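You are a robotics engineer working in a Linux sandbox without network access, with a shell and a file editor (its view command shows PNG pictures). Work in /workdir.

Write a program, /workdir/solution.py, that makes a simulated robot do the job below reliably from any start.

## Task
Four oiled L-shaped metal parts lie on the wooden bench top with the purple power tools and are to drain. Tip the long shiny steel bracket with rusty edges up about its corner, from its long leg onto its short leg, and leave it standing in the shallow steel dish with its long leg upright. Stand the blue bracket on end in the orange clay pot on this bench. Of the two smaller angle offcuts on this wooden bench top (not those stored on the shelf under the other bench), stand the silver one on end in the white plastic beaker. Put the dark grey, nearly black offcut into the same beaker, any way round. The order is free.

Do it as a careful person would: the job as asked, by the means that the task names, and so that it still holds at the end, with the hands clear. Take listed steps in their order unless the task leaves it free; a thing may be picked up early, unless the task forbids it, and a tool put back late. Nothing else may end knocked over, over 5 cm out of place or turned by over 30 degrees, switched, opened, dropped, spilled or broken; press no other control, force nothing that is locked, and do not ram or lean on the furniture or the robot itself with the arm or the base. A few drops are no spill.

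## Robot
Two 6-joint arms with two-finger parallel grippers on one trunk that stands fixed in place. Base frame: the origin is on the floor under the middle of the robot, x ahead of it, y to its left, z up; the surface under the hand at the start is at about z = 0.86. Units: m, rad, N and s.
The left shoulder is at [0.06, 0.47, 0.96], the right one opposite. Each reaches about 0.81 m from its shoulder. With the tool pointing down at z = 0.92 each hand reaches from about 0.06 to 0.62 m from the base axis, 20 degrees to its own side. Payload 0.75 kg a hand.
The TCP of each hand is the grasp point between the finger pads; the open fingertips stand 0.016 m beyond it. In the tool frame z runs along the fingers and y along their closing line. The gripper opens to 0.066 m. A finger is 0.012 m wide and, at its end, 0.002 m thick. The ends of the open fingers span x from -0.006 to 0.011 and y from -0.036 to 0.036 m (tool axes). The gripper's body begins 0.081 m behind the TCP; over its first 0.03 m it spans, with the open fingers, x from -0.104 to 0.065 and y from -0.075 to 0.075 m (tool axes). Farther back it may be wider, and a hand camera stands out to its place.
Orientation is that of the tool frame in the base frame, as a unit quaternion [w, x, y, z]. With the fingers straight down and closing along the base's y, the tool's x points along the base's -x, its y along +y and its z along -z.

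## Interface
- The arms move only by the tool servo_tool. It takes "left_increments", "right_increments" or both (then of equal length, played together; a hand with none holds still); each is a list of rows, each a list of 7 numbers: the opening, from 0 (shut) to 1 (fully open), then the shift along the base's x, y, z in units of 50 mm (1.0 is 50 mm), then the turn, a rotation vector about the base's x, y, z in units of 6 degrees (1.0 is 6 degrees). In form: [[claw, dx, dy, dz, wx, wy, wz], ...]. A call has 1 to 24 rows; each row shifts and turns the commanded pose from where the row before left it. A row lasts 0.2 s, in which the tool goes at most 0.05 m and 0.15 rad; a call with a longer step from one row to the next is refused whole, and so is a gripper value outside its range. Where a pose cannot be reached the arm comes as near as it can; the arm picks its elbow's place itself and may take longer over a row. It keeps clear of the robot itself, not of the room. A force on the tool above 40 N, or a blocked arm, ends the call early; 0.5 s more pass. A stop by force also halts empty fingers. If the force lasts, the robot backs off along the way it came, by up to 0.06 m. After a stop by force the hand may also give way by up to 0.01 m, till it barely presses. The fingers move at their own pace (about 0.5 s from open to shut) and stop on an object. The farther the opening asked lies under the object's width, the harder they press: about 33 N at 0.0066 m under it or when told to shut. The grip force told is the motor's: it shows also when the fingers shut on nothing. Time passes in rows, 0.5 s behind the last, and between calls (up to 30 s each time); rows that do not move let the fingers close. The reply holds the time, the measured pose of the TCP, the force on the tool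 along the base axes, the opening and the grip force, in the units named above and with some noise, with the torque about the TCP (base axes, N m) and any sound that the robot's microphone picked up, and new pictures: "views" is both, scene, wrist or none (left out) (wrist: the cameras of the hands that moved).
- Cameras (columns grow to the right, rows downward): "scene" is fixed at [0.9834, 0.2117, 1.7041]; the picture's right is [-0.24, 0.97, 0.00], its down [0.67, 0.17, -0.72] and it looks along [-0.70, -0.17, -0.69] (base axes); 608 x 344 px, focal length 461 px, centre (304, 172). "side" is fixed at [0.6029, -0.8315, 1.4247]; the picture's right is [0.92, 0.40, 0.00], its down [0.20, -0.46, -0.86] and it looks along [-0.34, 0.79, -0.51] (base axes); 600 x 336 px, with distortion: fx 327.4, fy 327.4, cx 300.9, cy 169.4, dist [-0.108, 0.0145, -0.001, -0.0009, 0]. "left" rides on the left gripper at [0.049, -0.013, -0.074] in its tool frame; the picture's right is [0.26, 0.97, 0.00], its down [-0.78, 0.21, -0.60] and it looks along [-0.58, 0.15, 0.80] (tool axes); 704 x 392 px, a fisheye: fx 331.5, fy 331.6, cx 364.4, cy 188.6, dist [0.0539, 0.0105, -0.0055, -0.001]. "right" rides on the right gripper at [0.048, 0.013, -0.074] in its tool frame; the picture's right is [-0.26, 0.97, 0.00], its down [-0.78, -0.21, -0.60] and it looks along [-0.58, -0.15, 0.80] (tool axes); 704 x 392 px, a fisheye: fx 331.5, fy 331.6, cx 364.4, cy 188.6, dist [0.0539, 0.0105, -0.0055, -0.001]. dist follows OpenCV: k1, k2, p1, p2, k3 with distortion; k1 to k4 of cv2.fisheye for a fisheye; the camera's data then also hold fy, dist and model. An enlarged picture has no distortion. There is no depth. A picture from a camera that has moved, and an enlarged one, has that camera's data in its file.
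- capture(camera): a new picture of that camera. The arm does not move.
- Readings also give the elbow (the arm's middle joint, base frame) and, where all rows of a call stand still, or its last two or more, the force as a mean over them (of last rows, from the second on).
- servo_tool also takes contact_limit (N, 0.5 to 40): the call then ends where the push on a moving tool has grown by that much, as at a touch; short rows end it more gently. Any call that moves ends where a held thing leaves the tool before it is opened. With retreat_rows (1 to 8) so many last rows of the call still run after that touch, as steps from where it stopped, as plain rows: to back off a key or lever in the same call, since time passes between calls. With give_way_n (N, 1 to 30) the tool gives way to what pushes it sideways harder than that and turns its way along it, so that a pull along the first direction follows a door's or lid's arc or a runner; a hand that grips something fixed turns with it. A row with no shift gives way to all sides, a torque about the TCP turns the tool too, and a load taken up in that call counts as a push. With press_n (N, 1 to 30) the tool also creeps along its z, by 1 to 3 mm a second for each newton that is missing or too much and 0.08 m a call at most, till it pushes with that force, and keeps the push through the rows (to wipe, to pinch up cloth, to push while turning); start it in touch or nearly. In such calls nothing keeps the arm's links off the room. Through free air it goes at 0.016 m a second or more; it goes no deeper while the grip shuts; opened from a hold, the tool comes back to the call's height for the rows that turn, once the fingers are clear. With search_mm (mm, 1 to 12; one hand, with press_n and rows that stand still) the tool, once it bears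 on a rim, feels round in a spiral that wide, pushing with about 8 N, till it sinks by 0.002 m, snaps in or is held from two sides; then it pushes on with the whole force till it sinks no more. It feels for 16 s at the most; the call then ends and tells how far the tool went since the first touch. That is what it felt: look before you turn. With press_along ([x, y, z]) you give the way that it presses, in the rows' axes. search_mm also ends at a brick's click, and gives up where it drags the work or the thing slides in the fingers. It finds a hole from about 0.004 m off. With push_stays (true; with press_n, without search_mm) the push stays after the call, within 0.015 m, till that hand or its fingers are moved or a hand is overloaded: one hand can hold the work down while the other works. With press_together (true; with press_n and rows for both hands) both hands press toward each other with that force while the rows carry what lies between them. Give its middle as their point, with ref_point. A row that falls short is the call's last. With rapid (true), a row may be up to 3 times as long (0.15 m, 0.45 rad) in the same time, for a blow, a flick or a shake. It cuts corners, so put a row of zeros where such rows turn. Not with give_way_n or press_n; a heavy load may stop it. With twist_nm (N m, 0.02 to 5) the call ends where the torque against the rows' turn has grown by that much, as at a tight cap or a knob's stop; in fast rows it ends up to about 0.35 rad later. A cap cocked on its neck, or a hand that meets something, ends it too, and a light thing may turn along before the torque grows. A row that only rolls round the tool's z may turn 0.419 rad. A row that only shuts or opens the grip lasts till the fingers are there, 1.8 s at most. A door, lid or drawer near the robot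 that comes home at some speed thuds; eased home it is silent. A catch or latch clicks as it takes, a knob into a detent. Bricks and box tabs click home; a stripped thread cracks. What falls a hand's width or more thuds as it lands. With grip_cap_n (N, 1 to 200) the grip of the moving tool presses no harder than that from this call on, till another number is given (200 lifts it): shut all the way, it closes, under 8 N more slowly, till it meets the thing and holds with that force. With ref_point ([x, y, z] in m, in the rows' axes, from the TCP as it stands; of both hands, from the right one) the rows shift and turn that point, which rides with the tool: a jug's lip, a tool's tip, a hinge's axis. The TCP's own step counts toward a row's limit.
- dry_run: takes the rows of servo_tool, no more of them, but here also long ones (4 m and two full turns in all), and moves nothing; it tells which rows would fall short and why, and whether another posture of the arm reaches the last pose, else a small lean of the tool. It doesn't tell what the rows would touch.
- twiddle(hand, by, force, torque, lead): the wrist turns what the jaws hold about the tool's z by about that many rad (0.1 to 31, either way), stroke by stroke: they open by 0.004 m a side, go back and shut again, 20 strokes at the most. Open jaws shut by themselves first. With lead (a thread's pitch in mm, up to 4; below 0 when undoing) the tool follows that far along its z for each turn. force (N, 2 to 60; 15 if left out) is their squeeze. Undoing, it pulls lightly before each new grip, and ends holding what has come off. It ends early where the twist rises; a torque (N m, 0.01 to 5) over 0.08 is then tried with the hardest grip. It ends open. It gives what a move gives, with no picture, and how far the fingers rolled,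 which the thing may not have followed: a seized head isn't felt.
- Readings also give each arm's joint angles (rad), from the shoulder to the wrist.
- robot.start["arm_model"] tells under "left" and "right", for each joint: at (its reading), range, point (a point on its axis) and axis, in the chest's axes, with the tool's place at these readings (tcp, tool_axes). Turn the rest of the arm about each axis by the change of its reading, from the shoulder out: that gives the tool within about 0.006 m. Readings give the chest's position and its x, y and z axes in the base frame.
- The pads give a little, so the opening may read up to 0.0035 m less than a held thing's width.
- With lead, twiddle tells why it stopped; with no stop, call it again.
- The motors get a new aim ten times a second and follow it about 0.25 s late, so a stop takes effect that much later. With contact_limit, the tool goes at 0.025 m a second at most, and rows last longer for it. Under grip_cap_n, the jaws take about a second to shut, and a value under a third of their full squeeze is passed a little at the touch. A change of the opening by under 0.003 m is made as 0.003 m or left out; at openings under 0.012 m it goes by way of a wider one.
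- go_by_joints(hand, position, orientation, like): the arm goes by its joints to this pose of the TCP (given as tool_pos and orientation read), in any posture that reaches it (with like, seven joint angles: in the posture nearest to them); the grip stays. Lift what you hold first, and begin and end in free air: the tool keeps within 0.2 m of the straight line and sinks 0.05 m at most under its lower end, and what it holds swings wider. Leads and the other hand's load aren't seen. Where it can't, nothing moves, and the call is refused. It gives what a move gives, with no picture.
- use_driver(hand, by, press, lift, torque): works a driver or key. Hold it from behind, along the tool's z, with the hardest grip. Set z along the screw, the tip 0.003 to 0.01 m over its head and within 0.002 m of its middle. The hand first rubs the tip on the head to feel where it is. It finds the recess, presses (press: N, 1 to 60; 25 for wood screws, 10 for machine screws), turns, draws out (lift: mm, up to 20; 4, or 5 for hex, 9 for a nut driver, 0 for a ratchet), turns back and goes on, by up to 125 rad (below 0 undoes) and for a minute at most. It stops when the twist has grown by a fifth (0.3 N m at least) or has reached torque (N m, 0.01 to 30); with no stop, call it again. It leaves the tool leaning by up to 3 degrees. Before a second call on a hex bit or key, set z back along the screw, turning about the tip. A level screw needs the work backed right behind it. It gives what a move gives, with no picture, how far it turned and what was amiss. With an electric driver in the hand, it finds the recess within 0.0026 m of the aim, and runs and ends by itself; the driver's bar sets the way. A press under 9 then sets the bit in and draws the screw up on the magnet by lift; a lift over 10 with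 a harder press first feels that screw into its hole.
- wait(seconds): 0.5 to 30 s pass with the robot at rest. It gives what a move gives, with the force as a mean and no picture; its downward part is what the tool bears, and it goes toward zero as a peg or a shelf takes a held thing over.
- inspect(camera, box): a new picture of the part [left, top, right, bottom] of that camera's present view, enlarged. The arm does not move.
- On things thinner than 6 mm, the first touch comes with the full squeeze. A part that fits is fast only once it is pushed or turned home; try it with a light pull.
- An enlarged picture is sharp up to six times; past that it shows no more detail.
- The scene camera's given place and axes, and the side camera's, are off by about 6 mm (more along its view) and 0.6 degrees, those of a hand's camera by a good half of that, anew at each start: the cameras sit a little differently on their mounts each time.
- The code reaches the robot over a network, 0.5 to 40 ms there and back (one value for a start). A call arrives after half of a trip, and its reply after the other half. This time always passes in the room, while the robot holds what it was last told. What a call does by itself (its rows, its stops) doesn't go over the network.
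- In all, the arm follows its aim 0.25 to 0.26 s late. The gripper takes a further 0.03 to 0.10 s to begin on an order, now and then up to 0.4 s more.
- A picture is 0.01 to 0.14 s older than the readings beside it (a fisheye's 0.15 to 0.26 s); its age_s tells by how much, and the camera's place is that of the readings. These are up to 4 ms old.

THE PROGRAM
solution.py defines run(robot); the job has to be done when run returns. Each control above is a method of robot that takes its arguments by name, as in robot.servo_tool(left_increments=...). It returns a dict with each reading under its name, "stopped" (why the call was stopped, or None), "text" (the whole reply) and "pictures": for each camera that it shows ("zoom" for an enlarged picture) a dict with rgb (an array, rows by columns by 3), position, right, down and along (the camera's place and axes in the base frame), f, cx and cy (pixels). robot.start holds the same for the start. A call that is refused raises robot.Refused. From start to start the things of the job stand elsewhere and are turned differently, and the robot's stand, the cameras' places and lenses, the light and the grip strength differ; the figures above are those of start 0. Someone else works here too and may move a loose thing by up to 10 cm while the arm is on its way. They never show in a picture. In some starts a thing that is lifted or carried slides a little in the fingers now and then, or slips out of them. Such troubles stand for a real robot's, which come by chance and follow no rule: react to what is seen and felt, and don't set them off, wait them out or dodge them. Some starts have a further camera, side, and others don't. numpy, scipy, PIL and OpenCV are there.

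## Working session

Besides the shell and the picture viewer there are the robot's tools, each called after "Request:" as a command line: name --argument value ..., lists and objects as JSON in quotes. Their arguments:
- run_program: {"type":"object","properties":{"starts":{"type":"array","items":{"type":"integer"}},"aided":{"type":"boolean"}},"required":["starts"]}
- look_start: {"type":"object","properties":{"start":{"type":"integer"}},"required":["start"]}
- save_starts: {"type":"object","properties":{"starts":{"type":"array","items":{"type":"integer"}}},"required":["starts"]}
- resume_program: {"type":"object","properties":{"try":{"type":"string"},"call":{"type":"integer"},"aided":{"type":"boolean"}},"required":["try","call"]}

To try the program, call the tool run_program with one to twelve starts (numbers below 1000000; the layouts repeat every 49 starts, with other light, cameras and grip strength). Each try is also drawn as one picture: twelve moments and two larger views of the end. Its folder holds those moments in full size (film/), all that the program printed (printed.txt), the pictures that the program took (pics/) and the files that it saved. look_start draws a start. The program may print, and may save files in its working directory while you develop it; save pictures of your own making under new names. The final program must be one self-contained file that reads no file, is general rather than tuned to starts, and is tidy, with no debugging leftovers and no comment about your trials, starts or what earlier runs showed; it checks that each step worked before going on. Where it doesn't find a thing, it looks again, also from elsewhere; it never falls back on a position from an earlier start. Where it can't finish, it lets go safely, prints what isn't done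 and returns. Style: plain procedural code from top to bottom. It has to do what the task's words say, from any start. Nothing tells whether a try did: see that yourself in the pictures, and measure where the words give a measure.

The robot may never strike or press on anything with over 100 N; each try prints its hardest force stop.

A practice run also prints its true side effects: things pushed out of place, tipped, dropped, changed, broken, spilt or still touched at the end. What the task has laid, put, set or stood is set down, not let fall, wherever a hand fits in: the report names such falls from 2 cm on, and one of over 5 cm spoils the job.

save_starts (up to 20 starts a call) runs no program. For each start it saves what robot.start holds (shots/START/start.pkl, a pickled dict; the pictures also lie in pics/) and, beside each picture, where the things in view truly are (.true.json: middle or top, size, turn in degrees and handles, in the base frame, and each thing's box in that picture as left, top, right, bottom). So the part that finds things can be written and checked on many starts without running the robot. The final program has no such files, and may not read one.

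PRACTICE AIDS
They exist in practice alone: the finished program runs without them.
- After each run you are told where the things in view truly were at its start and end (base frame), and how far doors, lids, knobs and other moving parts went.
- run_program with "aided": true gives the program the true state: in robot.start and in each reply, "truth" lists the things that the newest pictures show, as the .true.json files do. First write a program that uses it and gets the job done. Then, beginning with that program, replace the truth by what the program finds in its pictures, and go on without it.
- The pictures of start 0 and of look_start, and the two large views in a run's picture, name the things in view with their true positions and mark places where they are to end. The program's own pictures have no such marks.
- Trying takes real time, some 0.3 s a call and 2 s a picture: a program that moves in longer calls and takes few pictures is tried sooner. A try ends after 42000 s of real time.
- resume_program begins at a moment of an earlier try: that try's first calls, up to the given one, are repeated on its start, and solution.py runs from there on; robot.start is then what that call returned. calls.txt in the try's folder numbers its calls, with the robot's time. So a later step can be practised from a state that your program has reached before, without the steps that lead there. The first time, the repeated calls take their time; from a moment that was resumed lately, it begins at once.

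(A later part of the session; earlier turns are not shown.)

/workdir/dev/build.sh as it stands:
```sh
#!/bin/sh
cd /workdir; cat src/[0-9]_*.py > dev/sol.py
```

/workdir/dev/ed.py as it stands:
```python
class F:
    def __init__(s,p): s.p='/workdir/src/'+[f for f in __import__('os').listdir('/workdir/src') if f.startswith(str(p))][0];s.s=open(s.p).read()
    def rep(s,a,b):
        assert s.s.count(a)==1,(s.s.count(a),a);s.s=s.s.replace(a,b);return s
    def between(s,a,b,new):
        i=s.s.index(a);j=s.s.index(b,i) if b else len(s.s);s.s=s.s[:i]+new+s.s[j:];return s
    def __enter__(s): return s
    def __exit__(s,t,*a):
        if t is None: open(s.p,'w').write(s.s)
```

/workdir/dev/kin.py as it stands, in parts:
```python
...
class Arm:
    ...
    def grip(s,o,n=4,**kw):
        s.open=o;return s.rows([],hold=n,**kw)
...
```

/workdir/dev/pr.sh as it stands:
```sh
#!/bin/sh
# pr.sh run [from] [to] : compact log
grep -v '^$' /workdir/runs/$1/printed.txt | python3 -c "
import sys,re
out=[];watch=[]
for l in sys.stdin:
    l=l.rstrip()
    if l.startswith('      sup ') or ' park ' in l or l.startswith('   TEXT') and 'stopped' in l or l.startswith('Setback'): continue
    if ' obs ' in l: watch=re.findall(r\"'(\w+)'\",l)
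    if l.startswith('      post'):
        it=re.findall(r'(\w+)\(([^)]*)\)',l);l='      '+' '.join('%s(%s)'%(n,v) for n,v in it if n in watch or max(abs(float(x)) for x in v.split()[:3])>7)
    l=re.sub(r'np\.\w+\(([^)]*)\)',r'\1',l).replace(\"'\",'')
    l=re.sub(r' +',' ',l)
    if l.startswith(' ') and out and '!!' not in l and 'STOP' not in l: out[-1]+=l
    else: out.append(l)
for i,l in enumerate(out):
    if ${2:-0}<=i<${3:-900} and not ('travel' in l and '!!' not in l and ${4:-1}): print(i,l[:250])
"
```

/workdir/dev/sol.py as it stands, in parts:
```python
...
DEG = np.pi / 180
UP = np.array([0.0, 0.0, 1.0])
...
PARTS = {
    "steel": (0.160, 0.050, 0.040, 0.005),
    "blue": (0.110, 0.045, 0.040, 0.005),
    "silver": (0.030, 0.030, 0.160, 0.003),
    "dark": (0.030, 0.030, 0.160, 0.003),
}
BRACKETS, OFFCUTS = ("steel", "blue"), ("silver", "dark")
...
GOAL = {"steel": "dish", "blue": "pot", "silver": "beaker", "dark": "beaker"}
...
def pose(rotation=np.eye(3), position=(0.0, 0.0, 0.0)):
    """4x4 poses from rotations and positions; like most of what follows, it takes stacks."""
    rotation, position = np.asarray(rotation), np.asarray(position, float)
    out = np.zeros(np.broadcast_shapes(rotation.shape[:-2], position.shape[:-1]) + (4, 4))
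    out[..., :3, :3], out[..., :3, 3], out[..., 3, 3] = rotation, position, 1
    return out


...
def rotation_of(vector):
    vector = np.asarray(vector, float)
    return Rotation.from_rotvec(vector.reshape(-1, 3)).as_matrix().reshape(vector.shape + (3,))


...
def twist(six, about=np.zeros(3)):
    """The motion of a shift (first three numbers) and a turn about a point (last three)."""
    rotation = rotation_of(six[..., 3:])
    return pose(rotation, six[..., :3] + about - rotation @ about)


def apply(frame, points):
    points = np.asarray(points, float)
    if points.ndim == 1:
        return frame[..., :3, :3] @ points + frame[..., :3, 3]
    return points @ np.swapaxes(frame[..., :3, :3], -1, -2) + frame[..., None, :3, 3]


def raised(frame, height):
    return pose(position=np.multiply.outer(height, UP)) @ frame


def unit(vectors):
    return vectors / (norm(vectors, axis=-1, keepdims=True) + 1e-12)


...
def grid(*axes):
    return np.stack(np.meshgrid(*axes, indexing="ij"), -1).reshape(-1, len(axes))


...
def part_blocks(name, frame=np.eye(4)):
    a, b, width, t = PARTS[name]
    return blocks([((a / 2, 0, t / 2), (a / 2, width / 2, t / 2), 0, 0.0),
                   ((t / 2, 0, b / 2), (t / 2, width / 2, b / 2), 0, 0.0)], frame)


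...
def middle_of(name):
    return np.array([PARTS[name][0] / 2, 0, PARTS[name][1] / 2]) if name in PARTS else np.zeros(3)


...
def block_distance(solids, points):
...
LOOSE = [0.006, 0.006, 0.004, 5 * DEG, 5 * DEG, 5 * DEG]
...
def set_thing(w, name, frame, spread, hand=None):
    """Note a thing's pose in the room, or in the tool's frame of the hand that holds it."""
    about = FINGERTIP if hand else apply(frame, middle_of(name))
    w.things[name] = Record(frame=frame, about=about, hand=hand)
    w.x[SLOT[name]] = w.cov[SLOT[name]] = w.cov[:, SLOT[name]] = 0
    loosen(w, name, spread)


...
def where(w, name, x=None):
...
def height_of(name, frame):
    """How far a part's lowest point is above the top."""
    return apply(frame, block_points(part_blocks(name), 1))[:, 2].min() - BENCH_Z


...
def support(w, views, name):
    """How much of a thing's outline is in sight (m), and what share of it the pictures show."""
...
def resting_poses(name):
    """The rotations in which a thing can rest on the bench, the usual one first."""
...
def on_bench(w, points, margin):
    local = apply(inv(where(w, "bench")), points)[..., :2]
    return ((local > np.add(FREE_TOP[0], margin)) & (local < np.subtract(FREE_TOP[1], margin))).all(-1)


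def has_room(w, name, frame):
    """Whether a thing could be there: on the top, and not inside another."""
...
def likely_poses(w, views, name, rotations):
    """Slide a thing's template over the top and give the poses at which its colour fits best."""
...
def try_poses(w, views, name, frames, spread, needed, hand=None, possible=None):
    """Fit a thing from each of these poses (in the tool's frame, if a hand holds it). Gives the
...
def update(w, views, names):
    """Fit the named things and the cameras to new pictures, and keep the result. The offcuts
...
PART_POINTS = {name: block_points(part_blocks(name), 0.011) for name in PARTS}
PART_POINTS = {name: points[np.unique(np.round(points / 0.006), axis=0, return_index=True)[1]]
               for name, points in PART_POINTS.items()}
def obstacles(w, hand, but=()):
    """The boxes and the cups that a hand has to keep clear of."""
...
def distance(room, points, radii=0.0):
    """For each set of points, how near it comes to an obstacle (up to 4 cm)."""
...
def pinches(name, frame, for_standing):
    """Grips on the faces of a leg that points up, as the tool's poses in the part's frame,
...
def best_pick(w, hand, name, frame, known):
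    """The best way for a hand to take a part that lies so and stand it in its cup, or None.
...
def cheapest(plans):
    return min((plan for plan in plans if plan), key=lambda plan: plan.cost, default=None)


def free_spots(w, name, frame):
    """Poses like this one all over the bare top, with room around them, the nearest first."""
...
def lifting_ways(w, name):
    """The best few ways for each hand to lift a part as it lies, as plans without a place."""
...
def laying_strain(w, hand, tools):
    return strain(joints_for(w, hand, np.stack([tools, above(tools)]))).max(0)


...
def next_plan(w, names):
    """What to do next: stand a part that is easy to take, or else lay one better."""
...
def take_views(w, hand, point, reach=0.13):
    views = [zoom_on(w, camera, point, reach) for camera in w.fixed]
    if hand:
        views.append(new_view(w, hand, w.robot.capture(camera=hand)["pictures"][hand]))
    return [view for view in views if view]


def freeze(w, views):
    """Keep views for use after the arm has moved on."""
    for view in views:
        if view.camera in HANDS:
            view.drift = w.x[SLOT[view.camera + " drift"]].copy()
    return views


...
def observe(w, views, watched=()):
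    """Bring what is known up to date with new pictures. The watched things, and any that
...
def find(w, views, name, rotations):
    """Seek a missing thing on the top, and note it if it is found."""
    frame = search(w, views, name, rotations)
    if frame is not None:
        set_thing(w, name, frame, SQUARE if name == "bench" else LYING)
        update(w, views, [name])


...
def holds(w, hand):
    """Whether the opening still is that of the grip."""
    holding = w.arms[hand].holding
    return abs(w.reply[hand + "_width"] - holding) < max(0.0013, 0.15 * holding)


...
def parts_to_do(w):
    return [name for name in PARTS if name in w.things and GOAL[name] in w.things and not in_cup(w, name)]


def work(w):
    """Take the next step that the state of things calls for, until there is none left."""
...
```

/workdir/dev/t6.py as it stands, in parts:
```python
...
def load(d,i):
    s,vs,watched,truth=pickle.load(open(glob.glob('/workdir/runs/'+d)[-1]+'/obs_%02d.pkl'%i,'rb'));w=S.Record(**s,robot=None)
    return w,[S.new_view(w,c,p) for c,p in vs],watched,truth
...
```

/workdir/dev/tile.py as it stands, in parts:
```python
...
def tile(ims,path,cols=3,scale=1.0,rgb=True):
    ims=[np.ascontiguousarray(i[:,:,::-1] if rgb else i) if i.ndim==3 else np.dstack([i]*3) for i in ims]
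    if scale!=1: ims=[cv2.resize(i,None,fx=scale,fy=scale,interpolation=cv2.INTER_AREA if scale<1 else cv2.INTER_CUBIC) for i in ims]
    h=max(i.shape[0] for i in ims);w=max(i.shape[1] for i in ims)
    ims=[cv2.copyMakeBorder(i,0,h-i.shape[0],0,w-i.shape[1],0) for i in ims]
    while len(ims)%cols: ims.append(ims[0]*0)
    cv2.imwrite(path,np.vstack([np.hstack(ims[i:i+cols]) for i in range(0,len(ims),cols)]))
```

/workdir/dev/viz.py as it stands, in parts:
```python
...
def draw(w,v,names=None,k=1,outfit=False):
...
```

```bash
cd /workdir; sed -n 1,285p src/3_sight.py; cat dev/t6.py | head -30
```

```text
# ---------------------------------------------------------------- pictures

def new_view(w, camera, picture):
    """A picture with its camera's data and, for each colour, how well each pixel has it."""
    image = cv2.GaussianBlur(picture["rgb"].astype(np.float32), (0, 0), 0.7)
    logs = np.log(image + 8)
    red, yellow, light = logs[..., 0] - logs[..., 1], logs[..., 1] - logs[..., 2], logs.mean(-1)
    wood = (red > 0.12) & (red < 0.45) & (yellow > 0.28) & (yellow < 0.7) & (light > 4.2)
    light = light - (np.median(light[wood]) if wood.sum() > 500 else 5.0)
    plain = ramp(red, -0.25, -0.13) * ramp(yellow, -0.2, -0.1)
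    colours = {
        "grey": plain * ramp(red + yellow, 0.42, 0.2) * ramp(light, -0.8, -0.45),
        "dark": plain * np.maximum(ramp(red + yellow, 0.65, 0.4) * ramp(light, -0.15, -0.45),
                                   ramp(red + yellow, 0.38, 0.24) * ramp(light, 0.18, -0.06)),
        "blue": ramp(red, -0.06, -0.18) * ramp(yellow, -0.05, -0.15),
        "clay": ramp(red, 0.35, 0.55) * ramp(yellow, 0.0, 0.15),
        "purple": ramp(red, 0.1, 0.25) * ramp(yellow, -0.08, -0.2),
        "pale": ramp(light, 0.08, 0.28) * ramp(yellow, 0.12, 0.22),
    }
    colours["steel"] = np.maximum(colours["grey"], colours["clay"])
    axes = Rotation.from_matrix(np.array([picture[k] for k in ("right", "down", "along")]).T)
    frame, joints = pose(axes.as_matrix(), picture["position"]), None
    if camera in HANDS:
        frame, joints = inv(read_tool(w, camera)) @ frame, read_joints(w, camera)
    return Record(camera=camera, picture=picture, image=image, colours=colours, frame=frame,
                  joints=joints, drift=None, arms=None)


def camera_at(w, view, x=None):
    x = (w.x if x is None else x).copy()
    frame = twist(x[..., SLOT[view.camera]], view.frame[:3, 3]) @ view.frame
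    if view.drift is not None:
        x[..., SLOT[view.camera + " drift"]] = view.drift
    return tool_at(w, view.camera, view.joints, x) @ frame if view.camera in HANDS else frame


def project(picture, points):
    """The pixels of points that are given in the camera's frame."""
    radius, depth = np.hypot(points[..., 0], points[..., 1]) + 1e-12, points[..., 2]
    angle, k = np.arctan2(radius, depth), picture.get("dist")
    if picture.get("model") == "fisheye":
        reach = angle * np.polyval([k[3], k[2], k[1], k[0], 1], angle ** 2)
    else:
        reach = np.tan(np.minimum(angle, 1.2))
        if k is not None:
            reach = reach * np.polyval([k[4], k[1], k[0], 1], reach ** 2)
    flat = points[..., :2] * np.where(angle < 1.3, reach / radius, 1e3 / radius)[..., None]
    focal = (picture["f"], picture.get("fy", picture["f"]))
    return flat * focal + (picture["cx"] - 0.5, picture["cy"] - 0.5)


def in_picture(picture, pixels, border=4):
    size = np.array(picture["rgb"].shape[1::-1])
    return ((pixels > border) & (pixels < size - 1 - border)).all(-1)


def sample(image, pixels):
    return cv2.remap(image, pixels.astype(np.float32), None, cv2.INTER_LINEAR)


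def hidden(w, view, eye, places, points):
    """Which points the robot and the things at these places hide from a view's eye."""
    if view.arms is None:
        view.arms = [solid for hand in HANDS for solid in arm_solids(w, hand)]
    out = behind_blocks(view.arms, eye, points, 0.0015 if view.camera in HANDS else 0.004)
    solids = []
    for name, frame in places.items():
        if name in CUPS:
            out |= behind_wall(name, apply(inv(frame), eye), apply(inv(frame), points))
        else:
            solids += part_blocks(name, frame) if name in PARTS else blocks(OUTFIT, frame)
    return out | behind_blocks(solids, eye, points, 0.001) if solids else out


# ---------------------------------------------------------------- outlines

def prism_edges(front, back, step):
    """Points on the edges of a prism: place, direction, and for the two faces that meet
    there the outward normal and the direction into the face."""
    rows, count = [], len(front)
    cap = unit(np.cross(front, np.roll(front, -1, 0)).sum(0))
    cap *= np.sign(cap @ (front[0] - back[0]))
    spin = np.sign(np.cross(front, np.roll(front, -1, 0)).sum(0) @ cap)
    along, deep = unit(np.roll(front, -1, 0) - front), unit(back - front)
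    sides = spin * unit(np.cross(deep, along))
    for i in range(count):
        j = (i + 1) % count
        inward = spin * np.cross(cap, along[i])
        for start, end, faces in (
                (front[i], back[i], (sides[i], along[i], sides[i - 1], -along[i - 1])),
                (front[i], front[j], (sides[i], deep[i], cap, inward)),
                (back[i], back[j], (sides[i], -deep[i], -cap, inward))):
            n = max(1, round(norm(end - start) / step))
            rows += [(start + (end - start) * (k + 0.5) / n, (end - start) / n, *faces) for k in range(n)]
    return np.array(rows)


def part_edges(name):
    a, b, width, t = PARTS[name]
    profile = np.array([(0, 0, 0), (a, 0, 0), (a, 0, t), (t, 0, t), (t, 0, b), (0, 0, b)])
    return prism_edges(profile - (0, width / 2, 0), profile + (0, width / 2, 0), 0.003)


def finger_outline(opening):
    """The edges of the open fingers' inner faces, as their own camera sees them."""
    corners = np.array([(-0.0113, 0.0021, -0.015), (-0.0019, 0, 0.0165),
                        (0.0083, 0, 0.0165), (0.0183, 0.0021, -0.015)]) + (0, opening / 2, 0)
    rows = []
    for start, end, count in zip(corners, corners[1:], (16, 8, 16)):
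        points = np.linspace(start, end, count + 2)[1:-1]
        rows += [(point, points[1] - points[0], corners.mean(0) + (0, 0.01, 0) - point) for point in points]
    return np.vstack([rows, np.multiply(rows, (1, -1, 1))])


def barrel_edges():
    circle = np.roll(turn(2, np.arange(16) * np.pi / 8)[..., 0], 1, axis=1)
    return np.vstack([prism_edges(apply(frame, front * circle - (half[0], 0, 0)),
                                  apply(frame, 0.028 * circle + (half[0], 0, 0)), 0.006)
                      for (frame, half, _), front in zip(blocks(BARRELS), (0.025, 0.028))])


def batten_edges():
    middle, half, _, _ = BATTEN
    top = middle + np.array([(-1, -1, 1), (1, -1, 1), (1, 1, 1), (-1, 1, 1)]) * half
    return prism_edges(top, top - 1e-4 * UP, 0.005)


EDGES = {name: part_edges(name) for name in PARTS}
EDGES.update(purple=barrel_edges(), pale=batten_edges())
STEP = 1e-5


def prism_outline(edges, eye, counted=True):
    """Place, direction and inward direction of each edge point, and whether it lies between
    a (counted) face that the eye sees and one that it doesn't."""
    first, second = ((((eye - edges[:, :1]) * edges[:, [2, 4]]).sum(2) > 0) & counted).T
    inward = np.where(first[:, None], edges[:, 3], edges[:, 5])
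    return np.stack([edges[:, 0], edges[:, 1], inward], 1), first != second


def part_outline(name, colour, eye, up):
    """The outline of the faces that show a colour, and that of the part's other faces: bare metal
    mirrors the wood, unless it faces upward or mirrors a leg that does. The steel bracket is
    bare on its inner faces only; the others have the colour of clay."""
    edges, solids = EDGES[name], part_blocks(name)
    points, normals = edges[:, 0], edges[:, [2, 4]]
    inner = np.isclose((normals * edges[:, :1]).sum(2), PARTS[name][3])
    faces = inner ^ (colour == "clay") if name == "steel" else True
    lit = (normals @ up > 0.4) | (inner & (max(up[0], up[2]) > 0.7)) | (colour in ("blue", "clay"))
    lit_rows, lit_rim = prism_outline(edges, eye, faces & lit)
    rows, rim = prism_outline(edges, eye)
    backed = behind_blocks(solids, 2 * points - eye, points, -0.0002)
    keep = ~behind_blocks(solids, eye, points, -0.0002) & ~(backed & rim)
    return lit_rows[lit_rim & keep], rows[rim & keep & prism_outline(edges, eye, faces & ~lit)[1]]


def cup_outline(name, eye, step=0.004):
    """The rim, the sides and the near half of the foot."""
    def ring(radius, z, angles, inward):
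        out = turn(2, angles)[..., 0]
        return np.stack([radius * out + z * UP, step * np.cross(UP, out), inward * UP - out], 1)

    profile, facing = CUPS[name].profile, np.arctan2(eye[1], eye[0])
    rows = [ring(*profile[-1], np.arange(0, 2 * np.pi, step / profile[-1][0]), 0)]
    for (r0, z0), (r1, z1) in zip(profile, profile[1:]):
        slope = (r1 - r0) / (z1 - z0)
        cosine = (r0 + slope * (eye[2] - z0)) / norm(eye[:2])
        if abs(cosine) >= 1 or name == "dish" or z1 - z0 < step:
            continue
        half = np.arccos(cosine)
        if z0 == 0:
            rows.append(ring(r0, 0, facing + np.arange(-half, half, step / r0), 1))
        for out in turn(2, [facing - half, facing + half])[..., 0]:
            rows.append([((r0 + slope * (z - z0)) * out + z * UP, step * (slope * out + UP), -out)
                         for z in np.arange(z0 + step, z1 - step / 2, step)])
    return np.vstack(rows)


def outline_rows(w, name, colour, eye, up):
    """The outline that has a thing's colour inside it, and the one that may have any."""
    if name in PARTS:
        return part_outline(name, colour, eye, up)
    if name in CUPS:
        rows = cup_outline(name, eye)
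    elif name in HANDS:
        rows = finger_outline(w.reply[name + "_width"])
    else:
        rows, rim = prism_outline(EDGES[colour], eye)
        if colour == "pale":
            rim &= ~behind_blocks(blocks(OUTFIT[1:]), eye, rows[:, 0], 0.0)
        rows = rows[rim]
    return rows, rows[:0]


def outline(w, view, name, colour, cameras, frames, others):
    """The outline that a thing (or a hand's fingertips) should show in a view: pixels, outward
    normals, weights, and how the pixels move with each unknown. The cameras and frames are
    the present ones, followed by those after a small step in each unknown."""
    frame = inv(cameras[0]) @ frames[0]
    rows, mirrors = outline_rows(w, name, colour, inv(frame)[:3, 3], frames[0, 2, :3])
    rows, coloured = np.vstack([rows, mirrors]), np.arange(len(rows) + len(mirrors)) < len(rows)
    pixels = project(view.picture, apply(frame, rows[:, 0]))
    keep = coloured | (cdist(pixels, pixels[coloured]).min(1, initial=9) > 4)
    keep &= in_picture(view.picture, pixels)
    if name in COLOUR and keep.any():
        keep &= ~hidden(w, view, cameras[0, :3, 3], others, apply(frames[0], rows[:, 0]))
    if keep.sum() < 3:
        return None
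    rows, points, pixels, coloured = rows[keep], rows[keep, 0], pixels[keep], coloured[keep]
    nearby = project(view.picture, apply(frame, points[:, None] + STEP * np.eye(3)))
    slope = np.swapaxes(nearby - pixels[:, None], 1, 2) / STEP
    tangent, inward = (np.einsum("nij,nj->ni", slope, rows[:, k]) for k in (1, 2))
    normals = unit(tangent)[:, ::-1] * (1, -1)
    normals *= -np.sign((normals * inward).sum(1))[:, None]
    change, about = (inv(cameras[1:] @ frame) @ frames[1:] - np.eye(4)) / STEP, middle_of(name)
    motion = np.vstack([(change[:, :3, 3] + change[:, :3, :3] @ about).T,
                        change[:, 2, 1], change[:, 0, 2], change[:, 1, 0]])
    flow = np.concatenate([slope, np.cross((points - about)[:, None], slope)], -1)
    trust = np.where(coloured, 1, 0.4)
    return Record(view=view, pixels=pixels, normals=normals, flow=flow, motion=motion,
                  weight=trust * np.minimum(norm(tangent, axis=1) / 4, 1), coloured=coloured,
                  length=trust * norm(rows[:, 1], axis=1), colour=view.colours[colour])


def outlines(w, views, names):
    steps = w.x + STEP * np.vstack([np.zeros(len(w.x)), np.eye(len(w.x))])
    places = {name: where(w, name) for name in w.things}
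    cameras = [camera_at(w, view, steps) for view in views]
    found = []
    for name in names:
        frames, others = where(w, name, steps), without(places, name)
        colours = TWO_COLOURS.get(name, [COLOUR.get(name, "dark")])
        found += [outline(w, view, name, colour, camera, frames, others)
                  for view, camera in zip(views, cameras) for colour in colours
                  if name in (view.camera, *COLOUR)]
    return [line for line in found if line]


def nearest_edges(line, radius):
    """For each outline point, how far along its normal the best edge lies, and how good it is."""
    offsets = np.arange(-radius - 3, radius + 3.1, 0.5)
    pixels = line.pixels[:, None] + line.normals[:, None] * offsets[:, None]
    tangent = (line.normals[:, ::-1] * (1, -1))[:, None]
    values = sum(sample(line.view.image, pixels + k * tangent) for k in (-1.5, 0, 1.5)) / 3
    slope = norm(values[:, 2:] - values[:, :-2], axis=2)
    before, here, after = slope[:, 4:-6], slope[:, 5:-5], slope[:, 6:-4]
    colour = sample(line.colour, pixels)
    inside = np.max([colour[:, k:k - 12] for k in (1, 2, 3, 4)], 0)
    inside = np.maximum(inside, 0.6 * ~line.coloured[:, None])
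    outside, offsets = np.mean([colour[:, k:k - 12] for k in (9, 10, 11)], 0), offsets[6:-6]
    quality = here / (here + 12) * (0.15 + inside) * (1 - 0.6 * outside) * (here >= before) * (here > after)
    best = np.arange(len(quality)), (quality * np.exp(-0.5 * (offsets / radius) ** 2)).argmax(1)
    bend = np.minimum(before[best] - 2 * here[best] + after[best], -1e-6)
    return offsets[best[1]] + np.clip(0.25 * (before[best] - after[best]) / bend, -0.5, 0.5), quality[best]


def support(w, views, name):
    """How much of a thing's outline is in sight (m), and what share of it the pictures show."""
    seen = shown = 0.0
    for line in outlines(w, views, [name]):
        offset, quality = nearest_edges(line, 3)
        seen += line.length.sum()
        shown += (line.length * ramp(quality, 0.05, 0.35) * ramp(np.abs(offset), 2.5, 1.0)).sum()
    return seen, shown / max(seen, 1e-6)


# ---------------------------------------------------------------- fitting

def align(w, views, names, mean):
    """Try errors for those that lay the outlines on their colours: at random and ever finer,
    then along each direction in which the outlines can still slide."""
    values, vectors = np.linalg.eigh(w.cov)
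    root = vectors * np.sqrt(np.maximum(values, 0))
    best = np.linalg.lstsq(root, w.x - mean, rcond=1e-6)[0]
    for scale in (1.2, 0.6, 0.3, 0.15, 0.0, 0.0):
        lines = outlines(w, views, names)
        flows = [line.flow[::2] @ (line.motion @ root) for line in lines]
        across = [np.einsum("ni,nij->nj", line.normals[::2], flow) for line, flow in zip(lines, flows)]
        strength, directions = np.linalg.eigh(sum((a.T @ a / len(a) for a in across), np.zeros_like(root)))
        directions = directions[:, strength > 1].T
        if not len(directions):
            return
        steps = (scale * w.random.standard_normal((600, len(directions))) if scale
                 else np.kron(np.linspace(-2.5, 2.5, 41)[:, None], np.eye(len(directions))))
        steps = np.vstack([np.zeros(len(directions)), steps]) @ directions
from viz import *
import pickle,tru,glob
def load(d,i):
    s,vs,watched,truth=pickle.load(open(glob.glob('/workdir/runs/'+d)[-1]+'/obs_%02d.pkl'%i,'rb'));w=S.Record(**s,robot=None)
    return w,[S.new_view(w,c,p) for c,p in vs],watched,truth
if __name__=='__main__':
    w,views,_,tr=load('010_start37',4);S.observe(w,views);th=tru.truth(37)
    print(th['silver'][:3,3],S.where(w,'bench')[:3,3],S.has_room(w,'silver',th['silver']))
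    for F in S.likely_poses(w,views,'silver',[np.eye(3)],8): print(F[:3,3].round(3),F[:2,0].round(2))
    S.set_thing(w,'silver',th['silver'],S.LYING);S.update(w,views,['silver']);print(S.support(w,views,'silver'))
```

```bash
cd /workdir/dev; export OMP_NUM_THREADS=1 OPENBLAS_NUM_THREADS=1; python - <<'EOF'
from ed import F
with F(3) as f:
    f.rep('''def template(name, rotation):''','''def levelled(name, frame):
    """The pose of rest on the top that is nearest to a part's pose."""
    up = max((frame[:3, :3] @ rotation[2] for rotation in resting_poses(name)), key=lambda up: up[2])
    tilt = unit(np.cross(up, UP)) * np.arccos(min(up[2], 1))
    level = twist(np.append(np.zeros(3), tilt), apply(frame, middle_of(name))) @ frame
    return raised(level, -height_of(name, level))


def template(name, rotation):''')
    f.rep('''def end_for_end(name, frame):''','''def is_propped(w, name, frame):
    """Whether a part lies askew so, with one end or side on something."""
    points = apply(frame, PART_POINTS[name])
    gaps = distance(obstacles(w, None, [name]), points[:, None])
    return (on_bench(w, points.mean(0), 0.0) and -0.006 < height_of(name, frame) < 0.045
            and gaps.min() < 0.012 and (gaps < -0.004).mean() < 0.1
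            and shifted(frame, levelled(name, frame), name) > 0.008)


def shifted(before, after, name):
    """How far the farthest point of a part has gone between two poses."""
    return norm(apply(before, PART_POINTS[name]) - apply(after, PART_POINTS[name]), axis=1).max()


def end_for_end(name, frame):''')
    f.rep('''def likely_poses(w, views, name, rotations):
    """Slide a thing's template over the top and give the poses at which its colour fits best."""''','''def likely_poses(w, views, name, rotations, possible, count):
    """Slide a thing's template over the top and give the poses at which its colour fits best."""''')
    f.rep('''        if len(chosen) >= (10 if name in PARTS else 4) or score < needed:''','''        if len(chosen) >= count or score < needed:''')
    f.rep('''        crowded = (gaps[:, 0] < 0.06).sum() >= 6
        if not crowded and gaps.max(1).min(initial=1) > 0.03 and has_room(w, name, frame):
            chosen += [frame] + [end_for_end(name, frame)] * (name in PARTS)''','''        crowded = (gaps[:, 0] < 0.06).sum() >= max(6, 0.6 * count)
        if not crowded and gaps.max(1).min(initial=1) > 0.03 and possible(w, name, frame):
            chosen += [frame] + [end_for_end(name, frame)] * (name in PARTS)''')
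    f.rep('''    frames = likely_poses(w, views, name, rotations)
''','''    frames = likely_poses(w, views, name, rotations, has_room, 10 if name in PARTS else 4)
''')
    f.rep('''def search_cup(w, views, name, frame, needed):''','''def search_propped(w, views, name):
    """Look all over the top for a part that has fallen with one end or side onto something."""
    angles = np.arange(-30, 31, 15) * DEG
    tilts = rotation_of(grid(angles, angles, [0.0]))
    rotations = [tilt @ rotation for rotation in resting_poses(name) for tilt in tilts]
    frames = likely_poses(w, views, name, rotations, is_propped, 60)
    return try_poses(w, views, name, frames, ASKEW, 0.55, possible=is_propped)


def search_cup(w, views, name, frame, needed):''')
with F(2) as f:
    f.rep("STOOD = [","ASKEW = [0.008, 0.008, 0.004, 8 * DEG, 8 * DEG, 6 * DEG]\nSTOOD = [")
with F(6) as f:
    f.between("def shifted(","def holds(","")
EOF
sh build.sh; cat > q32.py <<'EOF'
import sys,time,numpy as np
sys.path.insert(0,'/workdir/dev')
import sol as S,t6,viz
run,ids,name=sys.argv[1],eval(sys.argv[2]),sys.argv[3]
views=[]
for i in ids:
    w,V,wa,tr=t6.load(run,i);S.observe(w,V,wa);views+=S.freeze(w,V)
w.things.pop(name,None)
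t=time.time();S.find(w,views,name,S.resting_poses(name));print('flat',time.time()-t,name in w.things and S.support(w,views,name))
t=time.time();F=S.search_propped(w,views,name);print('propped',time.time()-t,F)
if F is not None:
    S.set_thing(w,name,F,S.LOOSE);S.update(w,views,[name]);F=S.where(w,name)
    print(S.support(w,views,name),S.apply(F,S.middle_of(name)),np.degrees(np.arccos(F[2,2])),S.height_of(name,F))
print([(t['name'],t['centre'],t['tilt']) for t in tr if 'bracket' in t['name'] or 'offcut' in t['name']][:4])
viz.tile([viz.draw(w,v) for v in views],'/tmp/a.png',3)
EOF
python q32.py 019_start146 '[21]' blue
```

```text
flat 1.5410406589508057 False
propped 11.679702758789062 [[ 0.77719589 -0.51432637 -0.36253956  0.44105029]
 [ 0.46317949  0.8575741  -0.22367704  0.03045295]
 [ 0.42594754  0.00591999  0.90472849  0.86075043]
 [ 0.          0.          0.          1.        ]]
(np.float64(0.9691829521829523), np.float64(0.9595874707858035)) [0.47667893 0.05100365 0.90466125] 25.342764687619592 0.0006789313666538677
[('gate bracket', [0.329, -0.364, 0.944], 90), ('powder coated bracket', [0.481, 0.057, 0.904], 25), ('angle offcut', [0.315, -0.024, 0.875], 0), ('angle offcut', [0.385, 0.0, 0.875], 0)]
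```

```bash
cd /workdir/dev; export OMP_NUM_THREADS=1 OPENBLAS_NUM_THREADS=1; python - <<'EOF'
from ed import F
with F(5) as f:
    f.rep('''def first_look(w):''','''def find_fallen(w, views, name):
    """Seek a missing thing that may lie any way up, or with one end or side on something."""
    find(w, views, name, resting_poses(name))
    if name in PARTS and (name not in w.things or support(w, views, name)[1] < 0.85):
        frame = search_propped(w, views, name)
        if frame is not None:
            set_thing(w, name, frame, LOOSE)
            update(w, views, [name])


def first_look(w):''')
    f.rep('''        if name not in w.things:
            find(w, views, name, resting_poses(name)[:None if count else 1])
''','''        if name not in w.things and count:
            find_fallen(w, views, name)
        elif name not in w.things:
            find(w, views, name, [np.eye(3)])
''')
    f.rep('''        find(w, views, name, resting_poses(name))
        if name not in w.things and GOAL.get(name) in w.things:''','''        find_fallen(w, views, name)
        if name not in w.things and GOAL.get(name) in w.things:''')
with F(4) as f:
    f.rep('''    if name in BRACKETS:
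        axis, across = ((0, 1, 0), width) if abs(frame[2, 1]) < 0.3 else ((0, 0, 1), t)
''','''    frame = levelled(name, frame)
    if name in BRACKETS:
        axis, across = ((0, 1, 0), width) if abs(frame[2, 1]) < 0.3 else ((0, 0, 1), t)
''')
    f.rep('''            gaps = distance(room, apply(np.concatenate([parts[2:]''','''            if abs(frame[2, :3] @ axis) > 0.25 or abs(height_of(name, parts[-1])) > 0.012:
                continue
            gaps = distance(room, apply(np.concatenate([parts[2:]''')
    f.rep('''pinches(name, frame, True), PARTS[name][3], None''','''pinches(name, levelled(name, frame), True), PARTS[name][3], None''')
    f.rep('''    kinds = [(*pinches(name, frame, False),''','''    kinds = [(*pinches(name, levelled(name, frame), False),''')
    f.rep('''abs(frame[2, 1]) < 0.3 and abs(frame[2, 0]) < 0.5:
        kinds''','''abs(frame[2, 1]) < 0.3 and abs(frame[2, 0]) < 0.7:
        kinds''')
    f.rep('''free_spots(w, name, where(w, name))''','''free_spots(w, name, levelled(name, where(w, name)))''')
    f.rep('''    """What to do next: stand a part that is easy to take, or else lay one better."""
    known = {}
''','''    """What to do next: stand a part that is easy to take, or else lay one better. One that
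    lies on another goes first."""
    known, propped = {}, [name for name in names if is_propped(w, name, where(w, name))]
    if 0 < len(propped) < len(names) and (first := next_plan(w, propped)):
        return first
''')
EOF
sh build.sh; cat >> q32.py <<'EOF'
t=time.time();p=S.next_plan(w,S.parts_to_do(w));print(time.time()-t,{k:v for k,v in vars(p).items() if np.ndim(v)==0})
EOF
python q32.py 019_start146 '[21]' blue; grep -n "^1[34][0-9] " ../runs/019_start146/calls.txt | sed -n 8,20p
```

```text
flat 1.5629596710205078 False
propped 12.428396701812744 [[ 0.77719589 -0.51432637 -0.36253956  0.44105029]
 [ 0.46317949  0.8575741  -0.22367704  0.03045295]
 [ 0.42594754  0.00591999  0.90472849  0.86075043]
 [ 0.          0.          0.          1.        ]]
(np.float64(0.9691829521829523), np.float64(0.9595874707858035)) [0.47667893 0.05100365 0.90466125] 25.342764687619592 0.0006789313666538677
[('gate bracket', [0.329, -0.364, 0.944], 90), ('powder coated bracket', [0.481, 0.057, 0.904], 25), ('angle offcut', [0.315, -0.024, 0.875], 0), ('angle offcut', [0.385, 0.0, 0.875], 0)]
1.7204701900482178 {'cost': np.float64(27.222971390970653), 'hand': 'right', 'name': 'blue', 'kind': 'shift', 'width': 0.04, 'opening': np.float64(0.062), 'then': np.float64(19.51201945331125)}
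137:137 173.5 s inspect
138:138 173.5 s inspect
139:139 173.6 s capture
140:140 176.2 s servo_tool
141:141 177.5 s servo_tool
142:142 179.1 s servo_tool
143:143 181.8 s servo_tool
144:144 183.2 s servo_tool
145:145 183.2 s inspect
146:146 183.2 s inspect
147:147 183.2 s capture
148:148 188.4 s servo_tool
149:149 188.4 s inspect
```

```bash
cd /workdir/dev; export OMP_NUM_THREADS=1 OPENBLAS_NUM_THREADS=1; cat >> q32.py <<'EOF'
import pickle;pickle.dump({k:v for k,v in vars(w).items() if k!='robot'},open('/tmp/w.pkl','wb'))
EOF
python q32.py 019_start146 '[21]' blue >/dev/null; cat > /tmp/q.py <<'EOF'
import sys,time,numpy as np,pickle
sys.path.insert(0,'/workdir/dev')
import sol as S
np.set_printoptions(precision=3,suppress=True,linewidth=150)
w=S.Record(**pickle.load(open('/tmp/w.pkl','rb')),robot=None)
n='blue';F=S.where(w,n);L=S.levelled(n,F);print(L)
for y in S.lifting_ways(w,n): print(y.hand,y.cost,y.width,S.apply(y.grip,S.FINGERTIP),y.grip[:3,2])
sp,ef=S.free_spots(w,n,L);print(len(sp))
ways=S.lifting_ways(w,n)
lay=np.array([way.cost + S.laying_strain(w, way.hand, sp @ way.grip) for way in ways]);print(np.isfinite(lay).sum(1))
print([ (p and round(p.cost,1)) for p in [S.best_pick(w,h,n,F,{}) for h in S.HANDS]])
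known={}
for k in np.argsort(ef+lay.min(0))[:30]:
    p=S.cheapest(S.best_pick(w,h,n,sp[k],known) for h in S.HANDS);print(sp[k][:2,3],round(np.degrees(np.arctan2(sp[k][1,0],sp[k][0,0]))),p and round(p.cost,1),end=' | ')
EOF
python /tmp/q.py
```

```text
[[ 0.86  -0.511 -0.     0.429]
 [ 0.511  0.86  -0.     0.023]
 [ 0.     0.     1.     0.86 ]
 [ 0.     0.     0.     1.   ]]
left 2.6728233007255713 0.005 [ 0.002 -0.001  0.02 ] [-0.    -0.174 -0.985]
left 2.8327474461156408 0.005 [ 0.002 -0.003  0.021] [-0.    -0.423 -0.906]
left 3.8074794711771798 0.005 [ 0.003 -0.005  0.028] [-0.    -0.643 -0.766]
right 2.6423615587454923 0.005 [ 0.002 -0.     0.019] [-0. -0. -1.]
right 2.649976994240891 0.005 [0.002 0.001 0.019] [-0.     0.087 -0.996]
right 2.7109004781995707 0.005 [0.002 0.002 0.02 ] [-0.     0.259 -0.966]
right 2.7642085266629515 0.005 [0.002 0.003 0.021] [-0.     0.342 -0.94 ]
left 4.465876034666083 0.04 [ 0.042 -0.    -0.004] [ 0.185 -0.006 -0.983]
left 4.694635334313224 0.04 [ 0.058 -0.    -0.004] [ 0.336 -0.006 -0.942]
left 6.232837614635334 0.04 [ 0.026 -0.    -0.004] [ 0.029 -0.006 -1.   ]
right 1.5859593195190183 0.04 [ 0.042 -0.    -0.004] [ 0.185 -0.006 -0.983]
right 2.105095513454519 0.04 [ 0.042 -0.    -0.004] [ 0.185 -0.006 -0.983]
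1186
[296 284 270 768 736 758 702 309 297 306 764 777]
[None, None]
[ 0.438 -0.103] 71 None | [ 0.438 -0.138] 71 None | [ 0.402 -0.167] 11 None | [ 0.438 -0.173] 71 None | [ 0.457 -0.141] 91 11.6 | [ 0.372 -0.167] 11 None | [ 0.457 -0.106] 91 9.7 | [ 0.342 -0.167] 11 None | [ 0.312 -0.167] 11 None | [ 0.432 -0.147] -9 None | [ 0.402 -0.202] 11 None | [ 0.402 -0.147] -9 None | [ 0.438 -0.208] 71 None | [ 0.457 -0.176] 91 None | [ 0.462 -0.147] -9 None | [ 0.372 -0.202] 11 None | [ 0.372 -0.147] -9 None | [ 0.408 -0.208] 71 None | [ 0.282 -0.167] 11 None | [ 0.342 -0.202] 11 None | [ 0.432 -0.202] 11 None | [ 0.342 -0.147] -9 None | [ 0.451 -0.234] 51 None | [ 0.312 -0.202] 11 None | [ 0.438 -0.129] -29 None | [ 0.468 -0.243] 71 None | [ 0.432 -0.182] -9 None | [ 0.451 -0.269] 51 None | [ 0.438 -0.243] 71 None | [ 0.402 -0.182] -9 None | 
```

```bash
cd /workdir/dev; export OMP_NUM_THREADS=1 OPENBLAS_NUM_THREADS=1; python - <<'EOF'
from ed import F
with F(4) as f:
    f.between('''def next_plan(w, names):''','''    best = cheapest(best_pick(w, hand, name, where(w, name), known) for name in names''','''def bears_another(w, name, names):
    """Whether one of these parts has fallen onto the named one."""
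    solids = part_blocks(name, where(w, name))
    return any(block_distance(solids, apply(where(w, other), PART_POINTS[other])).min() < 0.008
               and is_propped(w, other, where(w, other)) for other in names if other != name)


def next_plan(w, names):
    """What to do next: stand a part that is easy to take, or else lay one better."""
    known, free = {}, [name for name in names if not bears_another(w, name, names)]
    if 0 < len(free) < len(names) and (first := next_plan(w, free)):
        return first
''')
EOF
sh build.sh; python q32.py 019_start146 '[21]' blue | tail -1
cat > opt.json <<'EOF'
{"mode": "resume", "wrap": ["travel", "settle", "touch_down", "next_plan", "pick", "tip_up", "stand_in_cup", "lay_down", "let_go", "get_clear", "survey", "seek", "check_cup", "set_down_here"], "from": ["019_start146", 21], "do": "w.lost={};find_fallen(w,take_views(w,'left',np.array([.48,.05,.89]),.15),'blue');work(w)", "noside": 0}
EOF
sh pr.sh 019_start142 13 42 0| sed -E 's/ (pot|beaker|blue|silver|dark)\([^)]*\)//g' | cut -c1-190
```

```text
4.237163543701172 {'cost': np.float64(3.821679020567252), 'hand': 'right', 'name': 'silver', 'kind': 'shift', 'width': 0.003, 'opening': np.float64(0.03), 'then': np.float64(2.768695647485732)}
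13 [16 t42] pick tip steel right c1.0
14 [16 t42] travel left off [-0.1 -1.2 0.3] lag [ 0.4 -0.7 1.5] w 0.0660 F [10.3, 2.5, 8.5] calls-> 17
15 [17 t51] travel right off [ 1.5 -0.3 -0.5] lag [ 1.5 -0.3 -0.5] w 0.0620 F [1.6, -0.2, 5.7] calls-> 19
16 [21 t58] obs 4 [steel] cpu 0.4 0.72/0.82 steel(-2 -0 -0 y0) corner [ 353 -186 0]
17 [22 t60] settle right off [-0.1 1.6 0.3] lag [0.5 1.5 1.3] w 0.0620 F [3.8, 0.6, 6.4] calls-> 22
18 [24 t60] obs 5 [steel] cpu 0.4 0.60/0.85 steel(-3 -0 -0 y0) corner [ 353 -186 0]
19 [25 t62] settle right off [ 0. -0.7 0. ] lag [ 0.3 -0.8 0.4] w 0.0620 F [4.2, 1.4, 6.3] calls-> 25
20 [25 t62] touch_down right off [ 0.1 -0.5 4.1] lag [0.1 0.2 1.1] w 0.0625 F [0.9, 0.0, 11.9] calls-> 32
21 [33 t73] tip_up tip steel right c1.0
22 [36 t75] obs 6 [steel] cpu 0.4 0.60/0.68 steel(-8 2 -3 y0 t30/31) corner [ 345 -181 2] grip [143 -1 4] up 60
23 [39 t79] obs 7 [steel] cpu 0.4 0.71/0.56 steel(-6 2 -8 t66/67) corner [ 347 -184 0] grip [145 -1 4] up 24
24 [42 t83] obs 8 [steel] cpu 0.4 0.78/0.75 steel(-4 0 -4 t94/94) corner [ 351 -186 4] grip [141 -1 3] up 4
25 [45 t84] obs 9 [steel] cpu 0.4 0.83/0.72 steel(-4 0 -4 t91/91) corner [ 352 -188 2] grip [140 -1 3] up 1
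26 [49 t87] obs 10 [steel] cpu 0.4 0.83/0.73 steel(-4 1 -3 t91/91) corner [ 351 -189 22] grip [140 -1 3] up 1
27 [49 t87] stand_in_cup tip steel right c1.0
28 [49 t87] travel right off [-0.3 0.2 0.4] lag [-0.8 0.7 1.3] w 0.0396 F [3.2, 2.8, 3.9] calls-> 50
29 [52 t92] obs 11 [steel, dish] MOVED [steel] cpu 1.9 0.24/0.74 0.24/1.00 dish(-2 -2 -1) steel(-48 39 51 t30/90) corner [ 495 -347 69] grip [152 -1 -12] up 60
30 [52 t92] travel right off [ 0.9 -2.9 -0.3] lag [ 1.7 -2.4 -1.4] w 0.0396 F [3.6, -0.6, 3.3] calls-> 53
31 [55 t99] obs 12 [steel, dish] MOVED [steel] cpu 1.6 0.54/0.88 0.24/0.96 dish(-2 -2 -1) steel(-2 -2 -0 t137/137) corner [ 642 -475 105] grip [137 0 2] up 47
32 [55 t99] travel right off [ 0.6 1.4 -0.4] lag [-0.5 1.3 -0.7] w 0.0396 F [17.1, 11.4, -1.7] calls-> 56
33 [58 t105] obs 13 [steel, dish] cpu 0.3 0.84/0.56 0.46/0.94 dish(-3 -2 -1) steel(-2 0 -2 t91/90) corner [ 561 -394 43] grip [140 -1 2] up 1
34 [59 t106] settle right off [ 0.5 -1.7 -0.6] lag [ 0.5 -1.7 -0.6] w 0.0396 F [16.2, 9.6, -2.8] calls-> 59
35 [61 t106] obs 14 [steel, dish] cpu 0.3 0.82/0.58 0.46/0.93 dish(-3 -2 -1) steel(-2 0 -5 t90/90) corner [ 558 -398 43] grip [142 -1 2] up 0
36 [62 t108] settle right off [ 0.2 1.3 -1.3] lag [ 0.2 1.2 -1.3] w 0.0396 F [6.2, 5.5, -1.1] calls-> 64
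37 [64 t110] touch_down right off [ 2.7 -0.4 -5.4] lag [ 2.6 -1.6 1. ] w 0.0396 F [-4.4, -2.8, -1.2] calls-> 76
38 [76 t121] let_go right
39 [81 t128] check_cup right dish steel
40 [81 t128] travel right off [-0.1 -0.6 2.3] lag [ 0.1 -0.2 1.7] w 0.0660 F [-24.1, -5.7, -12.9] calls-> 82
41 [84 t131] obs 15 [dish, steel] cpu 0.3 0.46/0.95 0.54/0.73 dish(-2 -2 -1) steel(-2 0 -4 t91/90) corner [ 559 -398 4] up 1
```

Request:
resume_program --try "019_start146" --call 147 --aided true

```text
start 146: the program ran to its end; ended at 629 s after 347 calls; force stops 0; side effects: none; picture: runs/020_start146/film.png
truly, at the start (base frame, m): gate bracket middle [0.313, -0.179, 0.885], turned 168.0 degrees; steel parts dish middle [0.328, -0.364, 0.876], turned 73.0 degrees; powder coated bracket middle [0.472, 0.03, 0.882], turned -153.0 degrees; clay pot middle [0.492, 0.271, 0.906], turned 43.0 degrees; angle offcut middle [0.315, -0.024, 0.875], turned -105.0 degrees; plastic beaker middle [0.332, 0.21, 0.93], turned 169.0 degrees; angle offcut middle [0.385, 0.0, 0.875], turned -90.0 degrees; driver drill chuck middle [0.565, -0.136, 1.036], turned to 0.0 degrees (shut 0.0, open 360.0); sponge middle [0.565, 0.43, 0.878]; spare trimmer guard middle [0.558, 0.62, 0.873], turned -90.0 degrees; middle batten screw middle [0.565, 0.02, 0.904], slid to 0.0 (shut 0.0, open 0.02); heat gun trigger middle [0.6, -0.34, 0.992], slid to -0.0 (shut 0.0, open 0.007); driver drill trigger middle [0.66, -0.17, 0.994], slid to -0.0 (shut 0.0, open 0.007)
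truly, at the end (base frame, m): gate bracket middle [0.329, -0.364, 0.944], turned 143.0 degrees; steel parts dish middle [0.328, -0.364, 0.876], turned 73.0 degrees; powder coated bracket middle [0.492, 0.272, 0.941], turned -93.0 degrees; clay pot middle [0.492, 0.271, 0.906], turned 43.0 degrees; angle offcut middle [0.354, 0.207, 0.944], turned 145.0 degrees; plastic beaker middle [0.333, 0.21, 0.93], turned 169.0 degrees; angle offcut middle [0.333, 0.184, 0.944], turned 145.0 degrees; left batten screw middle [0.565, 0.09, 0.904], slid to 0.0 (shut 0.0, open 0.02); middle batten screw middle [0.565, 0.02, 0.904], slid to 0.0 (shut 0.0, open 0.02); sponge middle [0.565, 0.43, 0.878]; heat gun trigger middle [0.6, -0.34, 0.992], slid to -0.0 (shut 0.0, open 0.007); glue gun trigger middle [0.63, -0.7, 0.992], slid to -0.0 (shut 0.0, open 0.007); heat gun middle [0.605, -0.341, 0.99], turned -10.0 degrees; trimmer spares drawer middle [0.435, 0.41, 0.728], slid to 0.0 (shut 0.0, open 0.35); glue gun switch middle [0.67, -0.702, 1.077], turned to -25.0 degrees (shut -25.0, open 25.0); right batten screw middle [0.565, -0.05, 0.884], slid to 0.02 (shut 0.0, open 0.02)
truly, parts that move: driver drill chuck turns from 0 (shut) to 360 (open) degrees: 0 at the start, 0 to 0 on the way, 0 at the end; middle batten screw slides from 0 (shut) to 20 (open) mm: 0 at the start, 0 to 0 on the way, 0 at the end; heat gun trigger slides from 0 (shut) to 7 (open) mm: -0 at the start, -0 to -0 on the way, -0 at the end; driver drill trigger slides from 0 (shut) to 7 (open) mm: -0 at the start, -0 to -0 on the way, -0 at the end; left batten screw slides from 0 (shut) to 20 (open) mm: 0 at the start, 0 to 0 on the way, 0 at the end; bits drawer slides from 0 (shut) to 350 (open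) mm: 0 at the start, 0 to 0 on the way, 0 at the end; pack H release button slides from 0 (shut) to 3 (open) mm: -0 at the start, -0 to -0 on the way, -0 at the end; driver drill direction slider slides from 0 (shut) to 6 (open) mm: 0 at the start, 0 to 0 on the way, 0 at the end
```

```bash
cd /workdir/dev; export OMP_NUM_THREADS=1 OPENBLAS_NUM_THREADS=1; cat > /tmp/q.py <<'EOF'
import sys,time,numpy as np,pickle
sys.path.insert(0,'/workdir/dev')
import sol as S,t6,viz
ims=[]
w,V,wa,_=t6.load('019_start142',11)
print(S.support(w,V,'steel'));ims+=[viz.draw(w,v) for v in V]
S.update(w,V,list(w.things));print([S.support(w,[v],'steel') for v in V]);ims+=[viz.draw(w,v) for v in V]
w,V,wa,_=t6.load('019_start142',11);S.observe(w,V,wa);print([S.support(w,[v],'steel') for v in V]);ims+=[viz.draw(w,v) for v in V]
viz.tile(ims,'/tmp/a.png',2)
import cv2;im=cv2.imread('/tmp/a.png');cv2.imwrite('/tmp/a.png',cv2.resize(im,None,fx=.8,fy=.8,interpolation=cv2.INTER_AREA))
EOF
python /tmp/q.py
```

```text
(np.float64(0.6849963502091693), np.float64(0.5848299083704362))
[(np.float64(0.2630917783659182), np.float64(0.662262739698027)), (np.float64(0.5259615384615386), np.float64(0.7117013897742532))]
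[(np.float64(0.09846153846153845), np.float64(0.8590675462734332)), (np.float64(0.1396153846153846), np.float64(0.6485414079944296))]
```

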